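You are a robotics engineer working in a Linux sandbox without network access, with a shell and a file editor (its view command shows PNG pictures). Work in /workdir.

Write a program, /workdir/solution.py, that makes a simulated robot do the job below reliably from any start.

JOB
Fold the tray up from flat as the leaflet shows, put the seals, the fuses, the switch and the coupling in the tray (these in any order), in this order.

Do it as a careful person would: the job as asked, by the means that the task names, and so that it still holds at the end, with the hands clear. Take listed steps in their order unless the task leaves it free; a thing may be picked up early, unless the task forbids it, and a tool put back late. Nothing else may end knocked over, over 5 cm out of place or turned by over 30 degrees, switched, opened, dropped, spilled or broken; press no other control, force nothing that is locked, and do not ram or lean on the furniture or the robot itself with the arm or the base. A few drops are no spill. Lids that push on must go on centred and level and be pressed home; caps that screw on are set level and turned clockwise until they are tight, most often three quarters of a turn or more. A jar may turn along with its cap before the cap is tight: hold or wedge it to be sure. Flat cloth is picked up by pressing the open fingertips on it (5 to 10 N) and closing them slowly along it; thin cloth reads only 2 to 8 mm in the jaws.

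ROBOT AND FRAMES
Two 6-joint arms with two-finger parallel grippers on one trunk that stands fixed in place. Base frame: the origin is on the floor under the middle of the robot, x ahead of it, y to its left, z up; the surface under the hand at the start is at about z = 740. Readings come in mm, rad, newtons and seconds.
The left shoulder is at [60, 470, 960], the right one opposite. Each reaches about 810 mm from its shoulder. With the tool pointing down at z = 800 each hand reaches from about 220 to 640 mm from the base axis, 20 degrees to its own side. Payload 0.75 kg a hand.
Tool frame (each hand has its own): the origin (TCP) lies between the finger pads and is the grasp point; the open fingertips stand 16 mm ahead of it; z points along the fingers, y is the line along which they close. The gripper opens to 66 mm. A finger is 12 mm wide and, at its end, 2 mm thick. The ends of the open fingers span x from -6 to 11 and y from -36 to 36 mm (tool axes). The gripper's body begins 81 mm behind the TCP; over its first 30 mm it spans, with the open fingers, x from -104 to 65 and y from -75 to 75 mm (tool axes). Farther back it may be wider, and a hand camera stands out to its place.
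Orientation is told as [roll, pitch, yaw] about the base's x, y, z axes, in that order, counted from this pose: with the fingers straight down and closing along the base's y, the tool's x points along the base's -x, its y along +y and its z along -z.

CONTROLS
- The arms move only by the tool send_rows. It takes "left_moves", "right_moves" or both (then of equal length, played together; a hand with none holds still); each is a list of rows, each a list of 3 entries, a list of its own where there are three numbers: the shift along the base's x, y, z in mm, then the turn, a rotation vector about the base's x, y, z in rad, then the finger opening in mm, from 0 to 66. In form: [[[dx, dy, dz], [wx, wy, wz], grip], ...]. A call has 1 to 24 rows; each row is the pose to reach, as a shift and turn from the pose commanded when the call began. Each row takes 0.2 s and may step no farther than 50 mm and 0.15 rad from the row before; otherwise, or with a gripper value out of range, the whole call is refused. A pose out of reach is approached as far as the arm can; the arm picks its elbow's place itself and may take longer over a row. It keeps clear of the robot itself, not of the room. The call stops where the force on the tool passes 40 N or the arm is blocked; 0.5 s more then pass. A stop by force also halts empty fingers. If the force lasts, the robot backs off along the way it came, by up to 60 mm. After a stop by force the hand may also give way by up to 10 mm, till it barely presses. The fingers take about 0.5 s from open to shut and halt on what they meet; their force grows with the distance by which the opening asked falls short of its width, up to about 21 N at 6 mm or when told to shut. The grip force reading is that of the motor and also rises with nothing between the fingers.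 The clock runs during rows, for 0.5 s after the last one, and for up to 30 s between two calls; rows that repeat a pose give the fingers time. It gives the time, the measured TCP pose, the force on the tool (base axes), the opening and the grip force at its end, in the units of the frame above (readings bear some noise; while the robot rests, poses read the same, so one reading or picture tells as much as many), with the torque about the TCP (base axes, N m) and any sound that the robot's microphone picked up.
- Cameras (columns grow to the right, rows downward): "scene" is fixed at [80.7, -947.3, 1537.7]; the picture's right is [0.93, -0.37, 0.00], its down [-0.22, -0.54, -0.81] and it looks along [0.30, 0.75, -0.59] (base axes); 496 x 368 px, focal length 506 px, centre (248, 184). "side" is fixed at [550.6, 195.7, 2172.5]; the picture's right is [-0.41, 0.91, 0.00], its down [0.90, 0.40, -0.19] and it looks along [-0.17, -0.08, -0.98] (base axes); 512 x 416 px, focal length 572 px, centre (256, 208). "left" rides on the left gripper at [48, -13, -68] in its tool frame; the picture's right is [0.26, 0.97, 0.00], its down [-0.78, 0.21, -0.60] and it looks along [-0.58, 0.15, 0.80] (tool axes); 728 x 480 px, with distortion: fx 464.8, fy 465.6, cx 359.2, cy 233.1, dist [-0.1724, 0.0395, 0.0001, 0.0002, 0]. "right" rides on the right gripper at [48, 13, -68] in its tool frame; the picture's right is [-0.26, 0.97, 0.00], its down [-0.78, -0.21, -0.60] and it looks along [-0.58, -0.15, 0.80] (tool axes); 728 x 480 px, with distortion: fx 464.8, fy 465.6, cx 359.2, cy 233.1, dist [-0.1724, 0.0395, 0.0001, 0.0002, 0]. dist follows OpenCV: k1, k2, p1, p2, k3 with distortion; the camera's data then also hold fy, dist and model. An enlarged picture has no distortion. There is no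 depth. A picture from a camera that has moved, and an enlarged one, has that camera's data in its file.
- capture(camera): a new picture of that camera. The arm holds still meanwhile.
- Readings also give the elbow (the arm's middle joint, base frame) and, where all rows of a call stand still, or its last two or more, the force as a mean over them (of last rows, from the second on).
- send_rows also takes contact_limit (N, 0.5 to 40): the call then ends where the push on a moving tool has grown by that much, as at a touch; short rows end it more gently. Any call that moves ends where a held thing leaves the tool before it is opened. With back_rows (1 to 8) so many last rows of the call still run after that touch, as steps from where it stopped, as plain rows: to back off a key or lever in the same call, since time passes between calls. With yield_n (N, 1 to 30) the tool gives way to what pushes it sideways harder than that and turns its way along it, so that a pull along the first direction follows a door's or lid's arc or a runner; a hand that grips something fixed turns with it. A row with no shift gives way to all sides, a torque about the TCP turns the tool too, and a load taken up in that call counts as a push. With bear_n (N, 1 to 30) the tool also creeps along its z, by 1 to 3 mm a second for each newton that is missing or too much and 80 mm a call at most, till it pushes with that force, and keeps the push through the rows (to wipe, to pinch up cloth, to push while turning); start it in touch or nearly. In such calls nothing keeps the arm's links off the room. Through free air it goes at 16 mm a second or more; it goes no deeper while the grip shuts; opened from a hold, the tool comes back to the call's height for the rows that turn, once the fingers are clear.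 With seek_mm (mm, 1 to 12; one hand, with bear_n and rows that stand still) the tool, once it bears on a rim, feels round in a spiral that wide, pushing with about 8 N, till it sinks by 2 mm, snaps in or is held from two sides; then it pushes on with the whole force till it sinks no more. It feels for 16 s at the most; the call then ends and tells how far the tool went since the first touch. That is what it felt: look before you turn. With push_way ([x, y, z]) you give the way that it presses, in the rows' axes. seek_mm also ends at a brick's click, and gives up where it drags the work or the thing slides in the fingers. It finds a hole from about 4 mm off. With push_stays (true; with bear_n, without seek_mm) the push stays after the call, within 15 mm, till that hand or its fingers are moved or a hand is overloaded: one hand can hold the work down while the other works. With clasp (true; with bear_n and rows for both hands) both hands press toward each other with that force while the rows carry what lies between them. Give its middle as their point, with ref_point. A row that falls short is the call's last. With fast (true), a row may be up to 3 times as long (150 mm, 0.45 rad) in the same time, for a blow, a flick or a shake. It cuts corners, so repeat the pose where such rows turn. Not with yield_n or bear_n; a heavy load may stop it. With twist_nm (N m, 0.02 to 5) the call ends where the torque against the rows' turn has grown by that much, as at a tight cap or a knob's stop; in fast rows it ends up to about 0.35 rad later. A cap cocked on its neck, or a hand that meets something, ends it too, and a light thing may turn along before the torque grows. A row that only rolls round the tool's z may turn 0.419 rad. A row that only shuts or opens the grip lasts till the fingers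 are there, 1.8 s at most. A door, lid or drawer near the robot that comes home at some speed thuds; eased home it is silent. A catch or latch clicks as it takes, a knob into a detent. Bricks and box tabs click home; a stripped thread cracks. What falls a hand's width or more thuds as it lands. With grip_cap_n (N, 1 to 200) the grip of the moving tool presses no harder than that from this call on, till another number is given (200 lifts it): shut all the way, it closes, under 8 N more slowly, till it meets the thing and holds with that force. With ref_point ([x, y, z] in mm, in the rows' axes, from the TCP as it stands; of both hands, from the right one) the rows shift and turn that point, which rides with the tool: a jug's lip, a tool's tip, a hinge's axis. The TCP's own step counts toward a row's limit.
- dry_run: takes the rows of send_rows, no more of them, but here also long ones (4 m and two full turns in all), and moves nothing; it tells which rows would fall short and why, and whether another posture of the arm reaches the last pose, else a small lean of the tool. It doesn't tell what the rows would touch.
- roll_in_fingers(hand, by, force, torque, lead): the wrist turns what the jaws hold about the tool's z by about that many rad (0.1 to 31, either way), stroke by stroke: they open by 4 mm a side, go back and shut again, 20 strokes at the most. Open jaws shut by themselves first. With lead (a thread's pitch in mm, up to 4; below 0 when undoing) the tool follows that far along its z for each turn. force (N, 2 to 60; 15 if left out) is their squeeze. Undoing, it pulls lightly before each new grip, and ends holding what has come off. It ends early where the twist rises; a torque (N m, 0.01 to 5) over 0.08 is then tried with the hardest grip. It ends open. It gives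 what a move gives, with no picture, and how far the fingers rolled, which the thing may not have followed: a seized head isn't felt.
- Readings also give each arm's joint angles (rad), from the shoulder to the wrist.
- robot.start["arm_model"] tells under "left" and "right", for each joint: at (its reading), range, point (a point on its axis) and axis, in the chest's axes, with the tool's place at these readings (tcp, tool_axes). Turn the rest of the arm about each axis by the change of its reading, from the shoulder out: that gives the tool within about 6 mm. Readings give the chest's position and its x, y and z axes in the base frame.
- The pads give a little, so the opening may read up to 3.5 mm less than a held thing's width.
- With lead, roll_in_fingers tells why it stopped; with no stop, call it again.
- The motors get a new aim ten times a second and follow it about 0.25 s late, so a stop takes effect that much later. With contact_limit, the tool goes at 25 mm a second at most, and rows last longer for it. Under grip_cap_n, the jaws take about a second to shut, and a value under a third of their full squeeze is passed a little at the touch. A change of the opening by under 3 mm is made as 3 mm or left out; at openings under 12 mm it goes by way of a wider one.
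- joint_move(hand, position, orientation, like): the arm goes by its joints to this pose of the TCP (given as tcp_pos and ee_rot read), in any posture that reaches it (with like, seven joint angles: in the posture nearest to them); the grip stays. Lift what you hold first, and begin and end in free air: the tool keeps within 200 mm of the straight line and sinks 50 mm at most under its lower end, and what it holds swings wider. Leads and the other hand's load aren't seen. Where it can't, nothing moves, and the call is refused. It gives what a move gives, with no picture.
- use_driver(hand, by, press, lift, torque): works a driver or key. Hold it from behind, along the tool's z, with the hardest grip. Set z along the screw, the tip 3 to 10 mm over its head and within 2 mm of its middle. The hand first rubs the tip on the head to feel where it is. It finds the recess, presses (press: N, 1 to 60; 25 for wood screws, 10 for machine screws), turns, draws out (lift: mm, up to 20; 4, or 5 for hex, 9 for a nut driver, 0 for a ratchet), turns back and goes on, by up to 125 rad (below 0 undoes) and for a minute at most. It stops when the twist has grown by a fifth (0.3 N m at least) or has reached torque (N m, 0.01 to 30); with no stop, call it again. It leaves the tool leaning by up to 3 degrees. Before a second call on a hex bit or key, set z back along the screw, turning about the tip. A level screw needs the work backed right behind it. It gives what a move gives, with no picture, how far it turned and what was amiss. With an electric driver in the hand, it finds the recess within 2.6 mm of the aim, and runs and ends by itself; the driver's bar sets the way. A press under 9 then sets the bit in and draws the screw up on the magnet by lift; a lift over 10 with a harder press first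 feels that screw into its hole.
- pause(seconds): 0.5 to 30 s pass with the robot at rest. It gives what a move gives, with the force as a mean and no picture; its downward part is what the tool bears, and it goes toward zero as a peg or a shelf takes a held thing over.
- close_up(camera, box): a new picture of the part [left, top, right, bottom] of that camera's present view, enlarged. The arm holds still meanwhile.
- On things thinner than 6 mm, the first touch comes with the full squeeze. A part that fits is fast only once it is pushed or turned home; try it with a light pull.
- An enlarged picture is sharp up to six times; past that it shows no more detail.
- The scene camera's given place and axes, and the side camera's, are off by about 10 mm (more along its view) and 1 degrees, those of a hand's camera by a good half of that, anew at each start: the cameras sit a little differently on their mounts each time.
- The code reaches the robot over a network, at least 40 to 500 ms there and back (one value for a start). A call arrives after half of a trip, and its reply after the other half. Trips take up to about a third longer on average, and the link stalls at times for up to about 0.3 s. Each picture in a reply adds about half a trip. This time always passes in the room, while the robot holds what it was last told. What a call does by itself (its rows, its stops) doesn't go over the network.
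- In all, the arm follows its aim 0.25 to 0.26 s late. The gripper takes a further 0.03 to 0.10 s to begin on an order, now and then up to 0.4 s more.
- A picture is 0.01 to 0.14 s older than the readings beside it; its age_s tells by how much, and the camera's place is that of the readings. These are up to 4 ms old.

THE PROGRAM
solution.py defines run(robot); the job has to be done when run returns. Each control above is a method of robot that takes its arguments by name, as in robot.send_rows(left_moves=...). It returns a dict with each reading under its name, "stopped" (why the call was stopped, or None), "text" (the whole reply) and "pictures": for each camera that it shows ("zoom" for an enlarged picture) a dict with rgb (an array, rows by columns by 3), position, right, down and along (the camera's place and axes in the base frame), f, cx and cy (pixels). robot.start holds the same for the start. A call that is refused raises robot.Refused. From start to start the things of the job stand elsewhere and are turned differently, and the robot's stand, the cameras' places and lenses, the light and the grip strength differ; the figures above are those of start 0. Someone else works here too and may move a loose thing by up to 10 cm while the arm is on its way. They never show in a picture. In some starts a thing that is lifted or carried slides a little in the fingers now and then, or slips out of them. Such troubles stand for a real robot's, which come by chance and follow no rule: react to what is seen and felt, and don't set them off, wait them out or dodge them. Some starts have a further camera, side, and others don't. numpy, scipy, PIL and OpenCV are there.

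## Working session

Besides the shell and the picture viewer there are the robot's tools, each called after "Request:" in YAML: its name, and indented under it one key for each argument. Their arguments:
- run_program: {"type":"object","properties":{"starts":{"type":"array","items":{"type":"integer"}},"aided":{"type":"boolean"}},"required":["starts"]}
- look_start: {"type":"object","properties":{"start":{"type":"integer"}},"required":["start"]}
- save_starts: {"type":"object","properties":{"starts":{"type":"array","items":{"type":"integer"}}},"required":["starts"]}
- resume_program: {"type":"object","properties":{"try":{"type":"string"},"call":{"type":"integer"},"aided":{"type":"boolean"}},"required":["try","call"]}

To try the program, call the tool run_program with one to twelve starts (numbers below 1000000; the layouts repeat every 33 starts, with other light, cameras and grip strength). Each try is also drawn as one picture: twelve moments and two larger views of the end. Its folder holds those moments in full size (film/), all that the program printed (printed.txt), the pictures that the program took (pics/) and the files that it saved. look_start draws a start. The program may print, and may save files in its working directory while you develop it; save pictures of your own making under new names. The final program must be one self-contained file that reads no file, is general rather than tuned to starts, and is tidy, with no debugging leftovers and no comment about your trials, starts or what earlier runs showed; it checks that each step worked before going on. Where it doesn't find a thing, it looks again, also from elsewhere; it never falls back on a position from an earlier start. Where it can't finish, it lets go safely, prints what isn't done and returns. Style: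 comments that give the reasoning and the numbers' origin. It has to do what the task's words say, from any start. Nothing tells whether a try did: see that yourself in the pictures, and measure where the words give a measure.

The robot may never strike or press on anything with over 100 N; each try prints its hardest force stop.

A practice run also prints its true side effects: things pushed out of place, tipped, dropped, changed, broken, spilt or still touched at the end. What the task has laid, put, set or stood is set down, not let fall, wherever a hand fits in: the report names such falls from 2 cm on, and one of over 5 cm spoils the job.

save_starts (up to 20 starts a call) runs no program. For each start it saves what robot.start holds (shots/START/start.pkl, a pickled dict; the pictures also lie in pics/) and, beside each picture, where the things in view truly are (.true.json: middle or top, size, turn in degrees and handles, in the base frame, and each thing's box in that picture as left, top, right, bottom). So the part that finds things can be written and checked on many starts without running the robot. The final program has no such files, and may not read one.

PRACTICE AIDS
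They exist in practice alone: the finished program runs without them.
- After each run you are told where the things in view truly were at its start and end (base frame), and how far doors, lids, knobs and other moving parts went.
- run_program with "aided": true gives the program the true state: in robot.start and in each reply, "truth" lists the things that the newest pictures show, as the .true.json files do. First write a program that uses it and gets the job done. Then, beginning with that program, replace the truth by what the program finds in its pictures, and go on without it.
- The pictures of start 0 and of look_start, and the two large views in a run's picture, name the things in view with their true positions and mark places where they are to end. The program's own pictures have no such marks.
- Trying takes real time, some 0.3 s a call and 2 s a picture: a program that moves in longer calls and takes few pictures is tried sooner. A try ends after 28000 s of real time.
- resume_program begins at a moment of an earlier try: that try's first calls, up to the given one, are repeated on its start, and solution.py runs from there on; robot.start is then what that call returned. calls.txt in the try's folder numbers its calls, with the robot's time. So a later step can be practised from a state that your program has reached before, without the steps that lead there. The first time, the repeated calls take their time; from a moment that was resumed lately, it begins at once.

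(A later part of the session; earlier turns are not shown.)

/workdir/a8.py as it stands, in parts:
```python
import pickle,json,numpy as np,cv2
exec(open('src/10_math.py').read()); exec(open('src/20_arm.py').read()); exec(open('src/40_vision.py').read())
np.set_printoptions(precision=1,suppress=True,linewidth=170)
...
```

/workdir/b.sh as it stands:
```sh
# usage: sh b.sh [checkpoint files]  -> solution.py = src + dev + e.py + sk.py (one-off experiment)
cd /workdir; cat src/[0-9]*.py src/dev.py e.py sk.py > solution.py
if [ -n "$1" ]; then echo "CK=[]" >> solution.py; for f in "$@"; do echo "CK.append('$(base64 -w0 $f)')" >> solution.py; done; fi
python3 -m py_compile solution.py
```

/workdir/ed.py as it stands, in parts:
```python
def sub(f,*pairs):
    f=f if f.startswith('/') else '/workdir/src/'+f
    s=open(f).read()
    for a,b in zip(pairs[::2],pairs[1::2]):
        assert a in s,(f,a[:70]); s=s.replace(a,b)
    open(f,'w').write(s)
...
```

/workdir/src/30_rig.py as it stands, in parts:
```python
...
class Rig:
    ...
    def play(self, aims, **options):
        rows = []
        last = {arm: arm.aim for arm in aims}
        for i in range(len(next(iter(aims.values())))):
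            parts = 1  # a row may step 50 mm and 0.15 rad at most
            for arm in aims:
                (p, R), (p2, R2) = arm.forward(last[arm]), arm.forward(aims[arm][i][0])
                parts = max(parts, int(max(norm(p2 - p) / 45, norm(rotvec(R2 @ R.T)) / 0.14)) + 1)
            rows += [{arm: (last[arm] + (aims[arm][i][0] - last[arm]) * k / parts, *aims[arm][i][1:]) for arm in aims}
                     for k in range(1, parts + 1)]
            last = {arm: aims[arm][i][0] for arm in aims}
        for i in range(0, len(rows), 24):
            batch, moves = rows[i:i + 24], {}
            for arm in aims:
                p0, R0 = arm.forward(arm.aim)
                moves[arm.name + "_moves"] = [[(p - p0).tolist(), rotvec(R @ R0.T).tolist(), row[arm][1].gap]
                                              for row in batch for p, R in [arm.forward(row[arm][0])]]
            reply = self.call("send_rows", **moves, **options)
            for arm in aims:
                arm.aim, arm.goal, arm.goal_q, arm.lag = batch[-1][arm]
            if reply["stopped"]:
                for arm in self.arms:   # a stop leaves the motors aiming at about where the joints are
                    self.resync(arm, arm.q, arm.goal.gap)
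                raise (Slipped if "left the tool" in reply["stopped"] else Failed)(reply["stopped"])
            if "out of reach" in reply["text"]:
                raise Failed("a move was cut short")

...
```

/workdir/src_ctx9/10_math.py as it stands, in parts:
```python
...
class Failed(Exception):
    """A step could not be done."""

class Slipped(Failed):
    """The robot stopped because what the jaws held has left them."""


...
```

```bash
cd /workdir && grep -n "Slipped" src/*.py; python3 - <<'EOF'
from ed import *
sub('10_math.py','''class Slipped(Failed):
    """The robot stopped because what the jaws held has left them."""''','''class OutOfReach(Failed):
    """No stroke serves a part; nothing has been touched."""''')
sub('30_rig.py','''raise (Slipped if "left the tool" in reply["stopped"] else Failed)(reply["stopped"])''','''raise Failed(reply["stopped"])''')
EOF
grep -n "Slipped" src/*.py e.py; : > sk.py; sh b.sh; for i in 2 14 20; do python3 mock.py $i q | tail -2; done
```

```text
src/10_math.py:24:class Slipped(Failed):
src/30_rig.py:102:                raise (Slipped if "left the tool" in reply["stopped"] else Failed)(reply["stopped"])
   pull r [ 664. -106.  740.] to [ 619. -106.  740.] z [ 0.6  0.4 -0.7]
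2 mock ok: calls 449 t 1039
   pull l [627. 112. 740.] to [523. 172. 740.] z [ 0.5 -0.3 -0.8]
14 mock ok: calls 438 t 1025
40 move seals [376. 270. 740.] -> [300. 375. 740.]
20 mock ok: calls 445 t 1036
```

Request:
run_program:
  starts: [35,36,47,57,38,39,40,41]
  aided: true

```text
start 35: the program ran to its end; ended at 1112 s after 465 calls; force stops 5, the hardest at 46 N; side effects: none; picture: runs/073_start35/film.png
truly, at the start (base frame, mm): tray middle [399.0, 35.0, 741.0], turned 50.0 degrees; seals middle [372.0, 425.0, 751.0], turned 167.0 degrees; tray inside top [396.0, 38.0, 743.0], turned 50.0 degrees; fuses middle [481.0, -227.0, 750.0], turned 60.0 degrees; switch middle [497.0, 349.0, 752.0], turned 36.0 degrees; coupling middle [665.0, -106.0, 755.0], turned 163.0 degrees; tray left outer wall middle [312.0, -69.0, 741.0], turned to 0.0 degrees (shut 90.0, open 0.0); tray left wall top middle [293.0, -92.0, 741.0], turned to 0.0 degrees (shut 90.0, open 0.0); tray left front ear middle [383.0, -127.0, 741.0], turned to 0.0 degrees (shut 90.0, open 0.0); tray left inner wall middle [275.0, -114.0, 741.0], turned to 0.0 degrees (shut 90.0, open 0.0); tray left back ear middle [242.0, -10.0, 741.0], turned to 0.0 degrees (shut 90.0, open 0.0); tray front wall middle [470.0, -24.0, 741.0], turned to 0.0 degrees (shut 90.0, open 0.0); tray back wall middle [327.0, 94.0, 741.0], turned to 0.0 degrees (shut 90.0, open 0.0); tray right back ear middle [414.0, 197.0, 741.0], turned to 0.0 degrees (shut 90.0, open 0.0); tray right outer wall middle [485.0, 139.0, 741.0], turned to 0.0 degrees (shut 90.0, open 0.0); tray right front ear middle [555.0, 80.0, 741.0], turned to 0.0 degrees (shut 90.0, open 0.0)
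truly, at the end (base frame, mm): tray middle [408.0, -95.0, 741.0], turned 91.0 degrees; seals middle [372.0, 425.0, 751.0], turned 167.0 degrees; tray inside top [404.0, -96.0, 743.0], turned 91.0 degrees; fuses middle [528.0, -361.0, 750.0], turned 0.0 degrees; switch middle [497.0, 349.0, 752.0], turned 36.0 degrees; coupling middle [665.0, -106.0, 755.0], turned 163.0 degrees; tray left back ear middle [368.0, -206.0, 771.0], turned to 80.1 degrees (shut 90.0, open 0.0); tray left inner wall middle [412.0, -290.0, 742.0], turned to -0.0 degrees (shut 90.0, open 0.0); tray left wall top middle [411.0, -260.0, 742.0], turned to -0.0 degrees (shut 90.0, open 0.0); tray left outer wall middle [411.0, -230.0, 742.0], turned to 0.1 degrees (shut 90.0, open 0.0); tray left front ear middle [451.0, -205.0, 771.0], turned to 79.9 degrees (shut 90.0, open 0.0); tray back wall middle [337.0, -97.0, 768.0], turned to 80.6 degrees (shut 90.0, open 0.0); tray front wall middle [478.0, -94.0, 768.0], turned to 81.6 degrees (shut 90.0, open 0.0); tray right wall top middle [405.0, 46.0, 787.0], turned to 24.4 degrees (shut 90.0, open 0.0); tray right inner wall middle [405.0, 25.0, 804.0], turned to 72.0 degrees (shut 90.0, open 0.0); tray right outer wall middle [405.0, 29.0, 763.0], turned to 52.0 degrees (shut 90.0, open 0.0)
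truly, parts that move: tray left outer wall turns from 90 (shut) to 0 (open) degrees: 0 at the start, 0 to 3 on the way, 0.1 at the end; tray left wall top turns from 90 (shut) to 0 (open) degrees: 0 at the start, 0 to 0.2 on the way, -0 at the end; tray left front ear turns from 90 (shut) to 0 (open) degrees: 0 at the start, -42.7 to 154 on the way, 79.9 at the end; tray left inner wall turns from 90 (shut) to 0 (open) degrees: 0 at the start, 0 to 0.1 on the way, -0 at the end; tray left back ear turns from 90 (shut) to 0 (open) degrees: 0 at the start, -34.1 to 153 on the way, 80.1 at the end; tray front wall turns from 90 (shut) to 0 (open) degrees: 0 at the start, 0 to 150.8 on the way, 81.6 at the end; tray back wall turns from 90 (shut) to 0 (open) degrees: 0 at the start, -0.9 to 149.2 on the way, 80.6 at the end; tray right back ear turns from 90 (shut) to 0 (open) degrees: 0 at the start, -34.2 to 151.6 on the way, 80.9 at the end

start 36: the program ran to its end; ended at 1315 s after 551 calls; force stops 0; side effects: none; picture: runs/073_start36/film.png
truly, at the start (base frame, mm): tray middle [451.0, -90.0, 741.0], turned -106.0 degrees; seals middle [513.0, 277.0, 751.0], turned 57.0 degrees; tray inside top [455.0, -91.0, 743.0], turned -106.0 degrees; fuses middle [546.0, -434.0, 750.0], turned -100.0 degrees; switch middle [628.0, 232.0, 752.0], turned 50.0 degrees; coupling middle [542.0, -265.0, 755.0], turned 1.0 degrees; tray left front ear middle [401.0, 65.0, 741.0], turned to 0.0 degrees (shut 90.0, open 0.0); tray front wall middle [362.0, -63.0, 741.0], turned to 0.0 degrees (shut 90.0, open 0.0); tray left outer wall middle [489.0, 40.0, 741.0], turned to 0.0 degrees (shut 90.0, open 0.0); tray left wall top middle [497.0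, 69.0, 741.0], turned to 0.0 degrees (shut 90.0, open 0.0); tray left inner wall middle [506.0, 97.0, 741.0], turned to 0.0 degrees (shut 90.0, open 0.0); tray right front ear middle [325.0, -193.0, 741.0], turned to 0.0 degrees (shut 90.0, open 0.0); tray right outer wall middle [413.0, -219.0, 741.0], turned to 0.0 degrees (shut 90.0, open 0.0); tray right wall top middle [404.0, -248.0, 741.0], turned to 0.0 degrees (shut 90.0, open 0.0); tray right inner wall middle [396.0, -276.0, 741.0], turned to 0.0 degrees (shut 90.0, open 0.0); tray left back ear middle [577.0, 14.0, 741.0], turned to 0.0 degrees (shut 90.0, open 0.0)
truly, at the end (base frame, mm): tray middle [390.0, -10.0, 741.0], turned -93.0 degrees; seals middle [398.0, 37.0, 754.0], turned -3.0 degrees; tray inside top [394.0, -10.0, 743.0], turned -93.0 degrees; fuses middle [411.0, -67.0, 753.0], turned 176.0 degrees; switch middle [405.0, -18.0, 755.0], turned -3.0 degrees; coupling middle [361.0, -64.0, 758.0], turned -3.0 degrees; tray right wall top middle [385.0, -115.0, 794.0], turned to 91.0 degrees (shut 90.0, open 0.0); tray right front ear middle [348.0, -113.0, 767.0], turned to 89.6 degrees (shut 90.0, open 0.0); tray right outer wall middle [385.0, -118.0, 768.0], turned to 89.5 degrees (shut 90.0, open 0.0); tray right inner wall middle [385.0, -111.0, 768.0], turned to 88.2 degrees (shut 90.0, open 0.0); tray left wall top middle [396.0, 96.0, 795.0], turned to 88.6 degrees (shut 90.0, open 0.0); tray left front ear middle [359.0, 97.0, 767.0], turned to 89.6 degrees (shut 90.0, open 0.0); tray right back ear middle [422.0, -117.0, 767.0], turned to 89.6 degrees (shut 90.0, open 0.0); tray left outer wall middle [396.0, 99.0, 768.0], turned to 89.5 degrees (shut 90.0, open 0.0); tray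 left inner wall middle [396.0, 92.0, 769.0], turned to 90.7 degrees (shut 90.0, open 0.0); tray left back ear middle [433.0, 93.0, 767.0], turned to 89.6 degrees (shut 90.0, open 0.0)
truly, parts that move: tray left front ear turns from 90 (shut) to 0 (open) degrees: 0 at the start, -35.3 to 154.3 on the way, 89.6 at the end; tray front wall turns from 90 (shut) to 0 (open) degrees: 0 at the start, -0.5 to 149.4 on the way, 89.3 at the end; tray left outer wall turns from 90 (shut) to 0 (open) degrees: 0 at the start, 0 to 90.7 on the way, 89.5 at the end; tray left wall top turns from 90 (shut) to 0 (open) degrees: 0 at the start, 0 to 89.2 on the way, 88.6 at the end; tray left inner wall turns from 90 (shut) to 0 (open) degrees: 0 at the start, 0 to 109.6 on the way, 90.7 at the end; tray right front ear turns from 90 (shut) to 0 (open) degrees: 0 at the start, -35.4 to 151.1 on the way, 89.6 at the end; tray right outer wall turns from 90 (shut) to 0 (open) degrees: 0 at the start, 0 to 90.5 on the way, 89.5 at the end; tray right wall top turns from 90 (shut) to 0 (open) degrees: 0 at the start, 0 to 91 on the way, 91 at the end

start 47: the program ran to its end; ended at 1287 s after 549 calls; force stops 1, the hardest at 40 N; side effects: none; picture: runs/073_start47/film.png
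truly, at the start (base frame, mm): tray middle [451.0, -55.0, 741.0], turned -81.0 degrees; seals middle [632.0, 309.0, 751.0], turned -65.0 degrees; tray inside top [455.0, -55.0, 743.0], turned -81.0 degrees; fuses middle [623.0, -269.0, 750.0], turned -17.0 degrees; switch middle [621.0, 100.0, 752.0], turned -117.0 degrees; coupling middle [452.0, -416.0, 755.0], turned -56.0 degrees; tray right front ear middle [382.0, -203.0, 741.0], turned to 0.0 degrees (shut 90.0, open 0.0); tray left front ear middle [339.0, 63.0, 741.0], turned to 0.0 degrees (shut 90.0, open 0.0); tray right wall top middle [477.0, -218.0, 741.0], turned to 0.0 degrees (shut 90.0, open 0.0); tray left inner wall middle [420.0, 136.0, 741.0], turned to 0.0 degrees (shut 90.0, open 0.0); tray right outer wall middle [472.0, -189.0, 741.0], turned to 0.0 degrees (shut 90.0, open 0.0); tray left wall top middle [425.0, 107.0, 741.0], turned to 0.0 degrees (shut 90.0, open 0.0); tray right inner wall middle [482.0, -247.0, 741.0], turned to 0.0 degrees (shut 90.0, open 0.0); tray left outer wall middle [429.0, 78.0, 741.0], turned to 0.0 degrees (shut 90.0, open 0.0); tray front wall middle [359.0, -70.0, 741.0], turned to 0.0 degrees (shut 90.0, open 0.0); tray left back ear middle [520.0, 92.0, 741.0], turned to 0.0 degrees (shut 90.0, open 0.0)
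truly, at the end (base frame, mm): tray middle [414.0, -7.0, 741.0], turned -89.0 degrees; seals middle [417.0, 40.0, 754.0], turned 1.0 degrees; tray inside top [418.0, -7.0, 743.0], turned -89.0 degrees; fuses middle [435.0, -62.0, 753.0], turned 0.0 degrees; switch middle [396.0, -15.0, 755.0], turned 180.0 degrees; coupling middle [386.0, -62.0, 758.0], turned -55.0 degrees; tray right wall top middle [415.0, -112.0, 795.0], turned to 90.2 degrees (shut 90.0, open 0.0); tray right front ear middle [378.0, -112.0, 767.0], turned to 89.6 degrees (shut 90.0, open 0.0); tray left wall top middle [413.0, 99.0, 795.0], turned to 89.9 degrees (shut 90.0, open 0.0); tray left front ear middle [376.0, 98.0, 767.0], turned to 89.6 degrees (shut 90.0, open 0.0); tray right outer wall middle [415.0, -115.0, 768.0], turned to 89.5 degrees (shut 90.0, open 0.0); tray left outer wall middle [413.0, 102.0, 768.0], turned to 89.5 degrees (shut 90.0, open 0.0); tray right inner wall middle [415.0, -108.0, 768.0], turned to 89.0 degrees (shut 90.0, open 0.0); tray left inner wall middle [413.0, 95.0, 768.0], turned to 89.3 degrees (shut 90.0, open 0.0); tray right back ear middle [452.0, -111.0, 767.0], turned to 89.6 degrees (shut 90.0, open 0.0); tray left back ear middle [450.0, 99.0, 767.0], turned to 89.6 degrees (shut 90.0, open 0.0)
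truly, parts that move: tray right front ear turns from 90 (shut) to 0 (open) degrees: 0 at the start, -39 to 152.6 on the way, 89.6 at the end; tray left front ear turns from 90 (shut) to 0 (open) degrees: 0 at the start, -39 to 154.3 on the way, 89.6 at the end; tray right wall top turns from 90 (shut) to 0 (open) degrees: 0 at the start, 0 to 90.2 on the way, 90.2 at the end; tray left inner wall turns from 90 (shut) to 0 (open) degrees: 0 at the start, 0 to 109.4 on the way, 89.3 at the end; tray right outer wall turns from 90 (shut) to 0 (open) degrees: 0 at the start, -0.1 to 90.5 on the way, 89.5 at the end; tray left wall top turns from 90 (shut) to 0 (open) degrees: 0 at the start, 0 to 90.1 on the way, 89.9 at the end; tray right inner wall turns from 90 (shut) to 0 (open) degrees: 0 at the start, 0 to 108.7 on the way, 89 at the end; tray left outer wall turns from 90 (shut) to 0 (open) degrees: 0 at the start, 0 to 91 on the way, 89.5 at the end

start 57: the program ran to its end; ended at 1284 s after 579 calls; force stops 0; side effects: none; picture: runs/073_start57/film.png
truly, at the start (base frame, mm): tray middle [411.0, -25.0, 741.0], turned -108.0 degrees; seals middle [365.0, 331.0, 751.0], turned -52.0 degrees; tray inside top [415.0, -26.0, 743.0], turned -108.0 degrees; fuses middle [623.0, -128.0, 750.0], turned -28.0 degrees; switch middle [616.0, 248.0, 752.0], turned 161.0 degrees; coupling middle [429.0, -273.0, 755.0], turned 67.0 degrees; tray right front ear middle [283.0, -125.0, 741.0], turned to 0.0 degrees (shut 90.0, open 0.0); tray right outer wall middle [370.0, -154.0, 741.0], turned to 0.0 degrees (shut 90.0, open 0.0); tray right wall top middle [361.0, -182.0, 741.0], turned to 0.0 degrees (shut 90.0, open 0.0); tray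 right inner wall middle [352.0, -210.0, 741.0], turned to 0.0 degrees (shut 90.0, open 0.0); tray right back ear middle [457.0, -181.0, 741.0], turned to 0.0 degrees (shut 90.0, open 0.0); tray front wall middle [322.0, 3.0, 741.0], turned to 0.0 degrees (shut 90.0, open 0.0); tray left front ear middle [364.0, 131.0, 741.0], turned to 0.0 degrees (shut 90.0, open 0.0); tray back wall middle [500.0, -53.0, 741.0], turned to 0.0 degrees (shut 90.0, open 0.0); tray left outer wall middle [452.0, 103.0, 741.0], turned to 0.0 degrees (shut 90.0, open 0.0); tray left wall top middle [461.0, 132.0, 741.0], turned to 0.0 degrees (shut 90.0, open 0.0)
truly, at the end (base frame, mm): tray middle [394.0, 2.0, 741.0], turned -87.0 degrees; seals middle [392.0, 50.0, 754.0], turned 3.0 degrees; tray inside top [398.0, 2.0, 743.0], turned -87.0 degrees; fuses middle [418.0, -51.0, 753.0], turned 4.0 degrees; switch middle [380.0, -4.0, 755.0], turned -180.0 degrees; coupling middle [367.0, -53.0, 758.0], turned 69.0 degrees; tray left wall top middle [389.0, 107.0, 795.0], turned to 87.5 degrees (shut 90.0, open 0.0); tray right wall top middle [399.0, -103.0, 794.0], turned to 91.0 degrees (shut 90.0, open 0.0); tray left front ear middle [351.0, 105.0, 767.0], turned to 89.6 degrees (shut 90.0, open 0.0); tray right front ear middle [361.0, -105.0, 767.0], turned to 89.6 degrees (shut 90.0, open 0.0); tray left outer wall middle [388.0, 110.0, 768.0], turned to 89.5 degrees (shut 90.0, open 0.0); tray right outer wall middle [399.0, -107.0, 768.0], turned to 89.5 degrees (shut 90.0, open 0.0); tray left inner wall middle [389.0, 103.0, 769.0], turned to 91.7 degrees (shut 90.0, open 0.0); tray right inner wall middle [398.0, -99.0, 768.0], turned to 88.3 degrees (shut 90.0, open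 0.0); tray left back ear middle [426.0, 109.0, 767.0], turned to 89.6 degrees (shut 90.0, open 0.0); tray right back ear middle [436.0, -101.0, 767.0], turned to 89.6 degrees (shut 90.0, open 0.0)
truly, parts that move: tray right front ear turns from 90 (shut) to 0 (open) degrees: 0 at the start, -40.7 to 153.6 on the way, 89.6 at the end; tray right outer wall turns from 90 (shut) to 0 (open) degrees: 0 at the start, 0 to 90.5 on the way, 89.5 at the end; tray right wall top turns from 90 (shut) to 0 (open) degrees: 0 at the start, 0 to 91 on the way, 91 at the end; tray right inner wall turns from 90 (shut) to 0 (open) degrees: 0 at the start, 0 to 108.6 on the way, 88.3 at the end; tray right back ear turns from 90 (shut) to 0 (open) degrees: 0 at the start, -67.1 to 154.1 on the way, 89.6 at the end; tray front wall turns from 90 (shut) to 0 (open) degrees: 0 at the start, -0.9 to 150.9 on the way, 89.3 at the end; tray left front ear turns from 90 (shut) to 0 (open) degrees: 0 at the start, -40.7 to 151.5 on the way, 89.6 at the end; tray back wall turns from 90 (shut) to 0 (open) degrees: 0 at the start, 0 to 157.6 on the way, 89.3 at the end

start 38: the program ran to its end; ended at 1302 s after 597 calls; force stops 3, the hardest at 54 N; side effects: none; picture: runs/073_start38/film.png
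truly, at the start (base frame, mm): tray middle [411.0, -79.0, 741.0], turned -90.0 degrees; seals middle [314.0, 186.0, 751.0], turned -134.0 degrees; tray inside top [415.0, -79.0, 743.0], turned -90.0 degrees; fuses middle [548.0, -260.0, 750.0], turned -157.0 degrees; switch middle [495.0, 145.0, 752.0], turned -74.0 degrees; coupling middle [394.0, -505.0, 755.0], turned -46.0 degrees; tray left front ear middle [320.0, 56.0, 741.0], turned to 0.0 degrees (shut 90.0, open 0.0); tray left outer wall middle [411.0, 56.0, 741.0], turned to 0.0 degrees (shut 90.0, open 0.0); tray left wall top middle [411.0, 86.0, 741.0], turned to 0.0 degrees (shut 90.0, open 0.0); tray left inner wall middle [411.0, 115.0, 741.0], turned to 0.0 degrees (shut 90.0, open 0.0); tray front wall middle [318.0, -79.0, 741.0], turned to 0.0 degrees (shut 90.0, open 0.0); tray left back ear middle [503.0, 56.0, 741.0], turned to 0.0 degrees (shut 90.0, open 0.0); tray back wall middle [505.0, -79.0, 741.0], turned to 0.0 degrees (shut 90.0, open 0.0); tray right front ear middle [320.0, -213.0, 741.0], turned to 0.0 degrees (shut 90.0, open 0.0); tray right wall top middle [412.0, -244.0, 741.0], turned to 0.0 degrees (shut 90.0, open 0.0); tray right outer wall middle [412.0, -214.0, 741.0], turned to 0.0 degrees (shut 90.0, open 0.0)
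truly, at the end (base frame, mm): tray middle [395.0, -52.0, 741.0], turned -91.0 degrees; seals middle [281.0, 345.0, 751.0], turned -179.0 degrees; tray inside top [399.0, -52.0, 743.0], turned -91.0 degrees; fuses middle [519.0, -376.0, 750.0], turned 180.0 degrees; switch middle [530.0, 408.0, 752.0], turned 1.0 degrees; coupling middle [394.0, -505.0, 755.0], turned -46.0 degrees; tray right inner wall middle [393.0, -246.0, 742.0], turned to -0.0 degrees (shut 90.0, open 0.0); tray right wall top middle [393.0, -217.0, 742.0], turned to 0.1 degrees (shut 90.0, open 0.0); tray right front ear middle [352.0, -161.0, 771.0], turned to 80.0 degrees (shut 90.0, open 0.0); tray right outer wall middle [394.0, -187.0, 742.0], turned to 0.2 degrees (shut 90.0, open 0.0); tray right back ear middle [435.0, -163.0, 771.0], turned to 78.5 degrees (shut 90.0, open 0.0); tray left wall top middle [396.0, 92.0, 786.0], turned to 8.0 degrees (shut 90.0, open 0.0); tray left inner wall middle [396.0, 76.0, 808.0], turned to 71.7 degrees (shut 90.0, open 0.0); tray left front ear middle [354.0, 58.0, 771.0], turned to 80.7 degrees (shut 90.0, open 0.0); tray left outer wall middle [396.0, 73.0, 762.0], turned to 51.0 degrees (shut 90.0, open 0.0); tray front wall middle [324.0, -51.0, 768.0], turned to 80.4 degrees (shut 90.0, open 0.0)
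truly, parts that move: tray left front ear turns from 90 (shut) to 0 (open) degrees: 0 at the start, -40.7 to 153.2 on the way, 80.7 at the end; tray left outer wall turns from 90 (shut) to 0 (open) degrees: 0 at the start, 0 to 93 on the way, 51 at the end; tray left wall top turns from 90 (shut) to 0 (open) degrees: 0 at the start, 0 to 60.8 on the way, 8 at the end; tray left inner wall turns from 90 (shut) to 0 (open) degrees: 0 at the start, 0 to 123.2 on the way, 71.7 at the end; tray front wall turns from 90 (shut) to 0 (open) degrees: 0 at the start, -0.6 to 150.9 on the way, 80.4 at the end; tray left back ear turns from 90 (shut) to 0 (open) degrees: 0 at the start, -29.7 to 147 on the way, 80.4 at the end; tray back wall turns from 90 (shut) to 0 (open) degrees: 0 at the start, 0 to 147.3 on the way, 81.4 at the end; tray right front ear turns from 90 (shut) to 0 (open) degrees: 0 at the start, -40.7 to 152.8 on the way, 80 at the end

start 39: the program ran to its end; ended at 1186 s after 538 calls; force stops 0; side effects: none; picture: runs/073_start39/film.png
truly, at the start (base frame, mm): tray middle [406.0, -120.0, 741.0], turned -115.0 degrees; seals middle [350.0, 174.0, 751.0], turned -68.0 degrees; tray inside top [409.0, -122.0, 743.0], turned -115.0 degrees; fuses middle [572.0, -252.0, 750.0], turned -65.0 degrees; switch middle [550.0, 310.0, 752.0], turned -70.0 degrees; coupling middle [429.0, -392.0, 755.0], turned -20.0 degrees; tray right outer wall middle [350.0, -243.0, 741.0], turned to 0.0 degrees (shut 90.0, open 0.0); tray right wall top middle [337.0, -270.0, 741.0], turned to 0.0 degrees (shut 90.0, open 0.0); tray right inner wall middle [325.0, -297.0, 741.0], turned to 0.0 degrees (shut 90.0, open 0.0); tray right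 front ear middle [267.0, -204.0, 741.0], turned to 0.0 degrees (shut 90.0, open 0.0); tray right back ear middle [434.0, -281.0, 741.0], turned to 0.0 degrees (shut 90.0, open 0.0); tray front wall middle [321.0, -82.0, 741.0], turned to 0.0 degrees (shut 90.0, open 0.0); tray back wall middle [491.0, -159.0, 741.0], turned to 0.0 degrees (shut 90.0, open 0.0); tray left front ear middle [378.0, 40.0, 741.0], turned to 0.0 degrees (shut 90.0, open 0.0); tray left wall top middle [474.0, 30.0, 741.0], turned to 0.0 degrees (shut 90.0, open 0.0); tray left inner wall middle [486.0, 56.0, 741.0], turned to 0.0 degrees (shut 90.0, open 0.0)
truly, at the end (base frame, mm): tray middle [382.0, -4.0, 741.0], turned -91.0 degrees; seals middle [385.0, 42.0, 754.0], turned -1.0 degrees; tray inside top [386.0, -5.0, 743.0], turned -91.0 degrees; fuses middle [406.0, -58.0, 753.0], turned -1.0 degrees; switch middle [368.0, -11.0, 755.0], turned 177.0 degrees; coupling middle [352.0, -59.0, 758.0], turned -20.0 degrees; tray right wall top middle [380.0, -110.0, 794.0], turned to 91.1 degrees (shut 90.0, open 0.0); tray left wall top middle [384.0, 101.0, 795.0], turned to 90.2 degrees (shut 90.0, open 0.0); tray right front ear middle [343.0, -109.0, 767.0], turned to 89.6 degrees (shut 90.0, open 0.0); tray right outer wall middle [380.0, -113.0, 768.0], turned to 89.5 degrees (shut 90.0, open 0.0); tray left front ear middle [347.0, 101.0, 767.0], turned to 89.6 degrees (shut 90.0, open 0.0); tray right inner wall middle [380.0, -106.0, 768.0], turned to 88.1 degrees (shut 90.0, open 0.0); tray left outer wall middle [384.0, 104.0, 768.0], turned to 89.5 degrees (shut 90.0, open 0.0); tray left inner wall middle [384.0, 97.0, 768.0], turned to 89.0 degrees (shut 90.0, open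 0.0); tray right back ear middle [417.0, -110.0, 767.0], turned to 89.6 degrees (shut 90.0, open 0.0); tray left back ear middle [421.0, 100.0, 767.0], turned to 89.6 degrees (shut 90.0, open 0.0)
truly, parts that move: tray right outer wall turns from 90 (shut) to 0 (open) degrees: 0 at the start, 0 to 90.5 on the way, 89.5 at the end; tray right wall top turns from 90 (shut) to 0 (open) degrees: 0 at the start, 0 to 91.1 on the way, 91.1 at the end; tray right inner wall turns from 90 (shut) to 0 (open) degrees: 0 at the start, -0.1 to 109.3 on the way, 88.1 at the end; tray right front ear turns from 90 (shut) to 0 (open) degrees: 0 at the start, -70.6 to 152.3 on the way, 89.6 at the end; tray right back ear turns from 90 (shut) to 0 (open) degrees: 0 at the start, -63.5 to 153.1 on the way, 89.6 at the end; tray front wall turns from 90 (shut) to 0 (open) degrees: 0 at the start, 0 to 159 on the way, 89.3 at the end; tray back wall turns from 90 (shut) to 0 (open) degrees: 0 at the start, -0.3 to 157.6 on the way, 89.3 at the end; tray left front ear turns from 90 (shut) to 0 (open) degrees: 0 at the start, -70.6 to 151.9 on the way, 89.6 at the end

start 40: the program ran to its end; ended at 1232 s after 561 calls; force stops 0; side effects: none; picture: runs/073_start40/film.png
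truly, at the start (base frame, mm): tray middle [509.0, 64.0, 741.0], turned -97.0 degrees; seals middle [320.0, 360.0, 751.0], turned 140.0 degrees; tray inside top [513.0, 64.0, 743.0], turned -97.0 degrees; fuses middle [399.0, -297.0, 750.0], turned -136.0 degrees; switch middle [491.0, 448.0, 752.0], turned -87.0 degrees; coupling middle [621.0, -264.0, 755.0], turned -29.0 degrees; tray left front ear middle [435.0, 209.0, 741.0], turned to 0.0 degrees (shut 90.0, open 0.0); tray right front ear middle [401.0, -57.0, 741.0], turned to 0.0 degrees (shut 90.0, open 0.0); tray front wall middle [417.0, 76.0, 741.0], turned to 0.0 degrees (shut 90.0, open 0.0); tray left outer wall middle [527.0, 198.0, 741.0], turned to 0.0 degrees (shut 90.0, open 0.0); tray left wall top middle [530.0, 228.0, 741.0], turned to 0.0 degrees (shut 90.0, open 0.0); tray left inner wall middle [534.0, 257.0, 741.0], turned to 0.0 degrees (shut 90.0, open 0.0); tray right wall top middle [489.0, -99.0, 741.0], turned to 0.0 degrees (shut 90.0, open 0.0); tray right outer wall middle [492.0, -69.0, 741.0], turned to 0.0 degrees (shut 90.0, open 0.0); tray right inner wall middle [485.0, -128.0, 741.0], turned to 0.0 degrees (shut 90.0, open 0.0); tray left back ear middle [618.0, 186.0, 741.0], turned to 0.0 degrees (shut 90.0, open 0.0)
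truly, at the end (base frame, mm): tray middle [394.0, 13.0, 741.0], turned -87.0 degrees; seals middle [395.0, 60.0, 754.0], turned -177.0 degrees; tray inside top [398.0, 13.0, 743.0], turned -87.0 degrees; fuses middle [421.0, -40.0, 753.0], turned -177.0 degrees; switch middle [380.0, 8.0, 755.0], turned -178.0 degrees; coupling middle [366.0, -43.0, 758.0], turned -28.0 degrees; tray left wall top middle [388.0, 118.0, 794.0], turned to 91.1 degrees (shut 90.0, open 0.0); tray left front ear middle [351.0, 116.0, 767.0], turned to 89.6 degrees (shut 90.0, open 0.0); tray left outer wall middle [388.0, 122.0, 768.0], turned to 89.5 degrees (shut 90.0, open 0.0); tray left inner wall middle [388.0, 114.0, 768.0], turned to 88.1 degrees (shut 90.0, open 0.0); tray left back ear middle [425.0, 120.0, 767.0], turned to 89.6 degrees (shut 90.0, open 0.0); tray right wall top middle [399.0, -92.0, 794.0], turned to 90.9 degrees (shut 90.0, open 0.0); tray right front ear middle [362.0, -94.0, 767.0], turned to 89.6 degrees (shut 90.0, open 0.0); tray right outer wall middle [399.0, -95.0, 768.0], turned to 89.5 degrees (shut 90.0, open 0.0); tray right inner wall middle [399.0, -88.0, 768.0], turned to 88.3 degrees (shut 90.0, open 0.0); tray right back ear middle [436.0, -90.0, 767.0], turned to 89.6 degrees (shut 90.0, open 0.0)
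truly, parts that move: tray left front ear turns from 90 (shut) to 0 (open) degrees: 0 at the start, -65.3 to 151.6 on the way, 89.6 at the end; tray right front ear turns from 90 (shut) to 0 (open) degrees: 0 at the start, -65.3 to 152.9 on the way, 89.6 at the end; tray front wall turns from 90 (shut) to 0 (open) degrees: 0 at the start, -0.3 to 157.4 on the way, 89.3 at the end; tray left outer wall turns from 90 (shut) to 0 (open) degrees: 0 at the start, 0 to 90.7 on the way, 89.5 at the end; tray left wall top turns from 90 (shut) to 0 (open) degrees: 0 at the start, 0 to 91.1 on the way, 91.1 at the end; tray left inner wall turns from 90 (shut) to 0 (open) degrees: 0 at the start, 0 to 109.5 on the way, 88.1 at the end; tray right wall top turns from 90 (shut) to 0 (open) degrees: 0 at the start, 0 to 90.9 on the way, 90.9 at the end; tray right outer wall turns from 90 (shut) to 0 (open) degrees: 0 at the start, 0 to 90.5 on the way, 89.5 at the end

start 41: the program ran to its end; ended at 1687 s after 689 calls; force stops 4, the hardest at 46 N; side effects: none; picture: runs/073_start41/film.png
truly, at the start (base frame, mm): tray middle [437.0, -8.0, 741.0], turned -110.0 degrees; seals middle [487.0, 282.0, 751.0], turned 161.0 degrees; tray inside top [441.0, -9.0, 743.0], turned -110.0 degrees; fuses middle [518.0, -246.0, 750.0], turned 8.0 degrees; switch middle [380.0, 268.0, 752.0], turned 39.0 degrees; coupling middle [412.0, -318.0, 755.0], turned 88.0 degrees; tray left front ear middle [395.0, 150.0, 741.0], turned to 0.0 degrees (shut 90.0, open 0.0); tray left outer wall middle [482.0, 120.0, 741.0], turned to 0.0 degrees (shut 90.0, open 0.0); tray left wall top middle [492.0, 148.0, 741.0], turned to 0.0 degrees (shut 90.0,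 open 0.0); tray left inner wall middle [502.0, 175.0, 741.0], turned to 0.0 degrees (shut 90.0, open 0.0); tray front wall middle [349.0, 24.0, 741.0], turned to 0.0 degrees (shut 90.0, open 0.0); tray left back ear middle [568.0, 88.0, 741.0], turned to 0.0 degrees (shut 90.0, open 0.0); tray right front ear middle [305.0, -104.0, 741.0], turned to 0.0 degrees (shut 90.0, open 0.0); tray right inner wall middle [372.0, -191.0, 741.0], turned to 0.0 degrees (shut 90.0, open 0.0); tray right wall top middle [382.0, -163.0, 741.0], turned to 0.0 degrees (shut 90.0, open 0.0); tray right outer wall middle [392.0, -135.0, 741.0], turned to 0.0 degrees (shut 90.0, open 0.0)
truly, at the end (base frame, mm): tray middle [400.0, -81.0, 741.0], turned -89.0 degrees; seals middle [487.0, 282.0, 751.0], turned 161.0 degrees; tray inside top [404.0, -81.0, 743.0], turned -89.0 degrees; fuses middle [522.0, -442.0, 750.0], turned -1.0 degrees; switch middle [498.0, 417.0, 752.0], turned -1.0 degrees; coupling middle [463.0, -365.0, 755.0], turned 88.0 degrees; tray right inner wall middle [403.0, -276.0, 742.0], turned to 0.1 degrees (shut 90.0, open 0.0); tray right front ear middle [360.0, -192.0, 771.0], turned to 81.1 degrees (shut 90.0, open 0.0); tray right wall top middle [403.0, -246.0, 742.0], turned to 0.3 degrees (shut 90.0, open 0.0); tray right outer wall middle [402.0, -216.0, 742.0], turned to 0.5 degrees (shut 90.0, open 0.0); tray right back ear middle [443.0, -191.0, 770.0], turned to 79.0 degrees (shut 90.0, open 0.0); tray front wall middle [329.0, -83.0, 768.0], turned to 81.1 degrees (shut 90.0, open 0.0); tray left wall top middle [397.0, 61.0, 786.0], turned to 7.4 degrees (shut 90.0, open 0.0); tray left inner wall middle [398.0, 44.0, 807.0], turned to 78.4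 degrees (shut 90.0, open 0.0); tray left outer wall middle [398.0, 43.0, 763.0], turned to 52.1 degrees (shut 90.0, open 0.0); tray back wall middle [470.0, -80.0, 768.0], turned to 82.4 degrees (shut 90.0, open 0.0)
truly, parts that move: tray left front ear turns from 90 (shut) to 0 (open) degrees: 0 at the start, -31.3 to 151.9 on the way, 81.6 at the end; tray left outer wall turns from 90 (shut) to 0 (open) degrees: 0 at the start, -0.7 to 91.3 on the way, 52.1 at the end; tray left wall top turns from 90 (shut) to 0 (open) degrees: 0 at the start, -11 to 70 on the way, 7.4 at the end; tray left inner wall turns from 90 (shut) to 0 (open) degrees: 0 at the start, 0 to 135.3 on the way, 78.4 at the end; tray front wall turns from 90 (shut) to 0 (open) degrees: 0 at the start, -35.1 to 148.5 on the way, 81.1 at the end; tray left back ear turns from 90 (shut) to 0 (open) degrees: 0 at the start, -62.3 to 151.8 on the way, 81.5 at the end; tray right front ear turns from 90 (shut) to 0 (open) degrees: 0 at the start, -31.2 to 153.2 on the way, 81.1 at the end; tray right inner wall turns from 90 (shut) to 0 (open) degrees: 0 at the start, 0 to 0.1 on the way, 0.1 at the end
```

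```bash
cd /workdir; for s in 35 38; do echo "== $s"; cut -c1-150 runs/073_start$s/log.txt | grep -v "along\|touch"; done
```

```text
== 35
   overview 0
cal 10 worst 0.22 1.7 err 2.4
  gauge [-4.9 -0.4  0. ]
blank 394.1 34.6 -39.6  leaflet [654. 150.] 12 spots 285 place 394
39 move fuses [ 479. -225.  740.] -> [ 525. -360.  740.]
57 lift an ear l 20
    394 33 -39 e-+=12 | 0.98 err 0.5 0.5 -0.6 e+- true 12 e-+ true 0
72 slide the tray within reach l 20
    397 -2 2  | 0.98 err 0.0 0.5 -0.7 e+- true 14 e-+ true 1
94 lift a long wall l 7
    399 -3 3 w+=20 | 0.97 err 0.2 0.3 0.2 w+ true 1 e+- true 14 w- true 19 e-+ true 0
121 stand a long wall up l 4
    398 -3 3 w+=86 e++=-21 e+-=-21 | 0.96 err -0.1 0.5 -0.7 w+ true 1 e++ true 0 e+- true 14 w- true 86 e-+ true -20 e-- true -20
149 lift a long wall l 1
    399 -1 3 w-=21 | 0.97 err 0.1 1.1 -0.5 w+ true 22 e++ true 0 e+- true 14 w- true 86 e-+ true -20 e-- true -20
175 stand a long wall up l -1
   force call 188 36 27
    400 -1 3 w-=79 e-+=-20 e--=-20 | 0.97 
198 turn an ear in l 10
    401 -0 3 e++=83 | 0.96 err 0.3 1.1 -0.6 e++ true -20 e-- true 80
227 turn an ear in l -3
    401 1 3 e-+=81 | 0.96 err 0.6 0.9 -0.5 e++ true -20 e+- true 81 e-+ true -20 e-- true 80
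253 turn an ear in r 4
    401 -0 3 e+-=81 | 0.95 err 0.5 0.9 -0.7 e++ true -20 e-- true 80
279 turn an ear in r -9
    402 -2 3 e--=83 | 0.95 
305 lift an end wall r -7
    396 -0 3 o+=13 | 0.96 err 0.5 1.3 -0.4 o+ true 1 o- true 13
332 roll an end wall over the ears l 8
    397 -4 3 o+=51 t+=8 i+=94 | 0.95 err 0.6 0.2 -0.1 o+ true 0 t+ true 0 i+ true 0 o- true 51 t- true 32 i- true 70
353 roll an end wall over the ears l 8
   !! STOP call 359 send_rows stopped in row 13 (left hand): the force on the tool passed its limit at 40 N (the readings are from after the stop); th
PRINT While trying to roll an end wall over the ears: stopped in row 13 (left hand): the force on the tool passed its limit at 40 N (the readings are 
    397 -13 3 t+=20 i+=60 | 0.95 err 0.1 0.1 -0.2 o+ true 0 t+ true 0 i+ true 0 o- true 51 t- true 12 i- true 70
371 roll an end wall over the ears l 7
    400 -18 4 t+=15 i+=90 | 0.94 err 0.1 0.6 0.1 o+ true 0 t+ true 0 i+ true 0 o- true 51 t- true 31 i- true 72
391 roll an end wall over the ears l 4
   !! STOP call 398 send_rows stopped in row 13 (left hand): the force on the tool passed its limit at 40 N (the readings are from after the stop); th
PRINT While trying to roll an end wall over the ears: stopped in row 13 (left hand): the force on the tool passed its limit at 40 N (the readings are 
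    401 -39 4 t+=9 i+=96 | 0.95 err 0.4 0.4 0.2 o+ true 0 t+ true 0 i+ true 0 o- true 51 t- true 31 i- true 72
410 roll an end wall over the ears l -1
   !! STOP call 416 send_rows stopped in row 15 (left hand): the force on the tool passed its limit at 46 N (the readings are from after the stop); th
PRINT While trying to roll an end wall over the ears: stopped in row 15 (left hand): the force on the tool passed its limit at 46 N (the readings are 
    403 -59 3  | 0.94 err -0.2 0.4 -0.1 o+ true 0 t+ true 0 i+ true 0 o- true 52 t- true 31 i- true 72
428 roll an end wall over the ears l -6
   !! STOP call 434 send_rows stopped in row 13 (left hand): the force on the tool passed its limit at 40 N (the readings are from after the stop); th
PRINT While trying to roll an end wall over the ears: stopped in row 13 (left hand): the force on the tool passed its limit at 40 N (the readings are 
    403 -80 2 t+=20 i+=59 | 0.91 err 0.7 1.7 -0.2 o+ true 0 t+ true 0 i+ true -0 o- true 52 t- true 24 i- true 72
446 roll an end wall over the ears l -13
   !! STOP call 452 send_rows stopped in row 17 (left hand): the force on the tool passed its limit at 45 N (the readings are from after the stop); th
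PRINT While trying to roll an end wall over the ears: stopped in row 17 (left hand): the force on the tool passed its limit at 45 N (the readings are 
    404 -95 1 i+=54 | 0.90 err 0.1 0.3 -0.1 o+ true 0 t+ true -0 i+ true -0 o- true 52 t- true 24 i- true 72
FAILED found no way to slide the tray within reach
undone ['fold the tray', 'put the switch in the tray', 'put the seals in the tray', 'put the fuses in the tray', 'put the coupling in the tray'] calls
== 38
   overview 0
cal 10 worst 0.34 15.7 err 3.8
  gauge [ 6.4 -0.5 -0. ]
   overview 1
cal 10 worst 0.44 15.9 err 3.8
  gauge [ 6.2 -0.1 -0. ]
   overview 0
cal 10 worst 0.36 15.5 err 3.8
  gauge [ 6.8 -0.2 -0. ]
   overview 1
cal 10 worst 0.23 1.9 err 3.8
  gauge [ 6.2 -0.4 -0. ]
blank 417.2 -79.4 -0.4  leaflet [ 632. -205.] -2 spots 378 place 400
156 move fuses [ 552. -260.  740.] -> [ 525. -375.  740.]
172 move seals [320. 185. 740.] -> [285. 345. 740.]
188 move switch [497. 155. 740.] -> [525. 405. 740.]
205 lift an ear r 20
    418 -77 -0 e--=11 | 0.98 
223 slide the tray within reach r 20
    398 -0 0  | 0.98 
244 lift a long wall r 8
    401 1 -1 w+=19 | 0.98 
272 stand a long wall up r 2
    401 0 -1 w+=84 e++=-12 e+-=-13 | 0.97 
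298 lift a long wall r 1
    405 -3 -1 w-=22 | 0.97 err -2.0 -0.3 -0.5 
321 stand a long wall up r 2
   force call 334 27 35
    405 -2 -1 w-=80 e-+=-24 e--=-23 | 0.97 
344 turn an ear in l 6
    404 -2 -0 e++=80 | 0.97 
374 turn an ear in l -3
    404 -1 -0 e-+=81 | 0.97 
402 turn an ear in r 6
    404 -2 -1 e+-=79 | 0.97 
429 turn an ear in r -9
    404 -3 -1 e--=86 | 0.97 
459 lift an end wall r -6
    397 -1 -1 o+=14 | 0.97 
480 roll an end wall over the ears l 6
    397 -8 -1 o+=47 t+=38 i+=64 | 0.96 err -0.9 -0.4 -0.1 e-- true 80
501 roll an end wall over the ears l 3
   !! STOP call 507 send_rows stopped in row 14 (left hand): the force on the tool passed its limit at 51 N (the readings are from after the stop); th
PRINT While trying to roll an end wall over the ears: stopped in row 14 (left hand): the force on the tool passed its limit at 51 N (the readings are 
    396 -19 -1 t+=18 e--=83 | 0.96 err -1.0 -0.8 -0.4 i+ true 69
519 roll an end wall over the ears l -2
    398 -25 -1 t+=29 i+=68 | 0.96 
539 roll an end wall over the ears l -0
   !! STOP call 545 send_rows stopped in row 14 (left hand): the force on the tool passed its limit at 48 N (the readings are from after the stop); th
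PRINT While trying to roll an end wall over the ears: stopped in row 14 (left hand): the force on the tool passed its limit at 48 N (the readings are 
    398 -33 -1 t+=20 i+=61 | 0.96 err -1.0 -1.0 -0.5 t+ true 12 i+ true 71
557 roll an end wall over the ears l -6
    401 -38 -0 t+=8 i+=94 | 0.96 err -0.7 0.2 -0.1 t+ true 32 i+ true 72
579 roll an end wall over the ears l -1
   !! STOP call 585 send_rows stopped in row 15 (left hand): the force on the tool passed its limit at 54 N (the readings are from after the stop); th
PRINT While trying to roll an end wall over the ears: stopped in row 15 (left hand): the force on the tool passed its limit at 54 N (the readings are 
    400 -52 -1 t+=14 i+=63 e++=90 e--=80 | 0.96 err -1.3 0.1 0.5 i+ true 72 e++ true 80
FAILED found no way to roll an end wall over the ears
undone ['fold the tray', 'put the switch in the tray', 'put the seals in the tray', 'put the fuses in the tray', 'put the coupling in the tray'] calls
```

```bash
cd /workdir && cat g1.py; echo "== 41"; cut -c1-150 runs/073_start41/log.txt | grep -v "along\|touch" | head -70
```

```text
import pickle,sys,glob,re
for r in sys.argv[1:]:
    print(r)
    for f in sorted(glob.glob(r+'/look*.vw'),key=lambda f:int(re.findall(r'look(\d+)',f)[0])):
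        T=pickle.load(open(f,'rb'))['truth']
        print(' ',re.findall(r'look(\d+)',f)[0],' '.join('%s=%.0f'%(''.join(w[0] for w in n.split()[1:]),v['now']) for n,v in sorted(T.items()) if 'now' in v and abs(v['now'])>2))
== 41
   overview 0
cal 10 worst 0.24 49.4 err 2.4
  gauge [-0.7  4.5  0. ]
   overview 1
cal 10 worst 0.24 1.1 err 2.6
  gauge [-1.1  5.3  0. ]
blank 435.9 -2.7 -19.0  leaflet [646. -55.] -17 spots 276 place 388
84 move coupling [ 414. -313.  740.] -> [ 465. -360.  740.]
101 move switch [367. 263. 740.] -> [480. 420. 740.]
113 lift an ear l 20
    435 -5 -19 e-+=12 | 0.98 
131 slide the tray within reach l 20
    388 1 1  | 0.98 
152 lift a long wall l 10
    391 1 2 w+=20 | 0.98 
181 stand a long wall up l 4
    391 2 2 w+=88 e++=-30 e+-=-31 | 0.95 
207 lift a long wall l 0
   force call 222 13 33
   force call 223 19 33
    390 2 2  | 0.95 
234 lift a long wall l -3
   force call 250 18 33
    390 3 2  | 0.95 
261 lift a long wall l -4
    390 3 2  | 0.95 
288 lift a long wall l -5
    391 3 2  | 0.95 
315 lift a long wall r -10
    392 -1 3 w-=-6 | 0.96 err -0.1 0.8 -1.0 w- true -14
339 lift a long wall l -12
    394 -3 3 w-=17 e-+=14 | 0.96 
366 stand a long wall up l -1
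    395 -4 3 w-=80 e-+=-19 e--=-20 | 0.95 
389 turn an ear in l 10
    395 -4 3 e++=83 | 0.95 
419 turn an ear in l -3
    395 -4 3 e-+=82 | 0.95 
449 turn an ear in r 8
    394 -3 2 e+-=80 | 0.94 
479 turn an ear in r -9
    395 -4 2 e--=88 | 0.94 
511 lift an end wall r -7
    388 -5 2 o+=14 e--=83 | 0.95 
538 roll an end wall over the ears l 8
    391 -10 2 o+=50 t+=16 i+=90 e--=88 | 0.94 err 0.2 -0.3 -0.9 t+ true 39 i+ true 65
559 roll an end wall over the ears l 6
   !! STOP call 565 send_rows stopped in row 14 (left hand): the force on the tool passed its limit at 46 N (the readings are from after the stop); th
PRINT While trying to roll an end wall over the ears: stopped in row 14 (left hand): the force on the tool passed its limit at 46 N (the readings are 
    391 -18 2 t+=20 i+=60 | 0.94 err -0.1 0.6 -0.0 e-- true 82
577 roll an end wall over the ears l 1
    395 -22 3 t+=10 i+=89 e--=81 | 0.94 err -0.3 0.2 -0.4 t+ true 27 i+ true 70
598 roll an end wall over the ears l 5
   !! STOP call 604 send_rows stopped in row 16 (right hand): the force on the tool passed its limit at 40 N (the readings are from after the stop); t
PRINT While trying to roll an end wall over the ears: stopped in row 16 (right hand): the force on the tool passed its limit at 40 N (the readings are
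    398 -38 2 e--=87 | 0.94 err -0.5 0.0 -0.5 t+ true 27 i+ true 70
616 roll an end wall over the ears l -0
    398 -51 2 t+=1 | 0.94 err 0.1 0.2 -0.7 t+ true 13 i+ true 78 e-- true 81
634 move fuses [ 519. -239.  740.] -> [ 525. -435.  740.]
652 roll an end wall over the ears l -3
   !! STOP call 659 send_rows stopped in row 16 (left hand): the force on the tool passed its limit at 45 N (the readings are from after the stop); th
PRINT While trying to roll an end wall over the ears: stopped in row 16 (left hand): the force on the tool passed its limit at 45 N (the readings are 
    398 -64 2 i+=83 | 0.94 err -0.9 0.3 -0.9 t+ true 8
671 roll an end wall over the ears l -9
   !! STOP call 677 send_rows stopped in row 14 (left hand): the force on the tool passed its limit at 45 N (the readings are from after the stop); th
PRINT While trying to roll an end wall over the ears: stopped in row 14 (left hand): the force on the tool passed its limit at 45 N (the readings are 
    399 -77 1  | 0.93 
FAILED found no way to slide the tray within reach
undone ['fold the tray', 'put the switch in the tray', 'put the seals in the tray', 'put the fuses in the tray', 'put the coupling in the tray'] calls
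```

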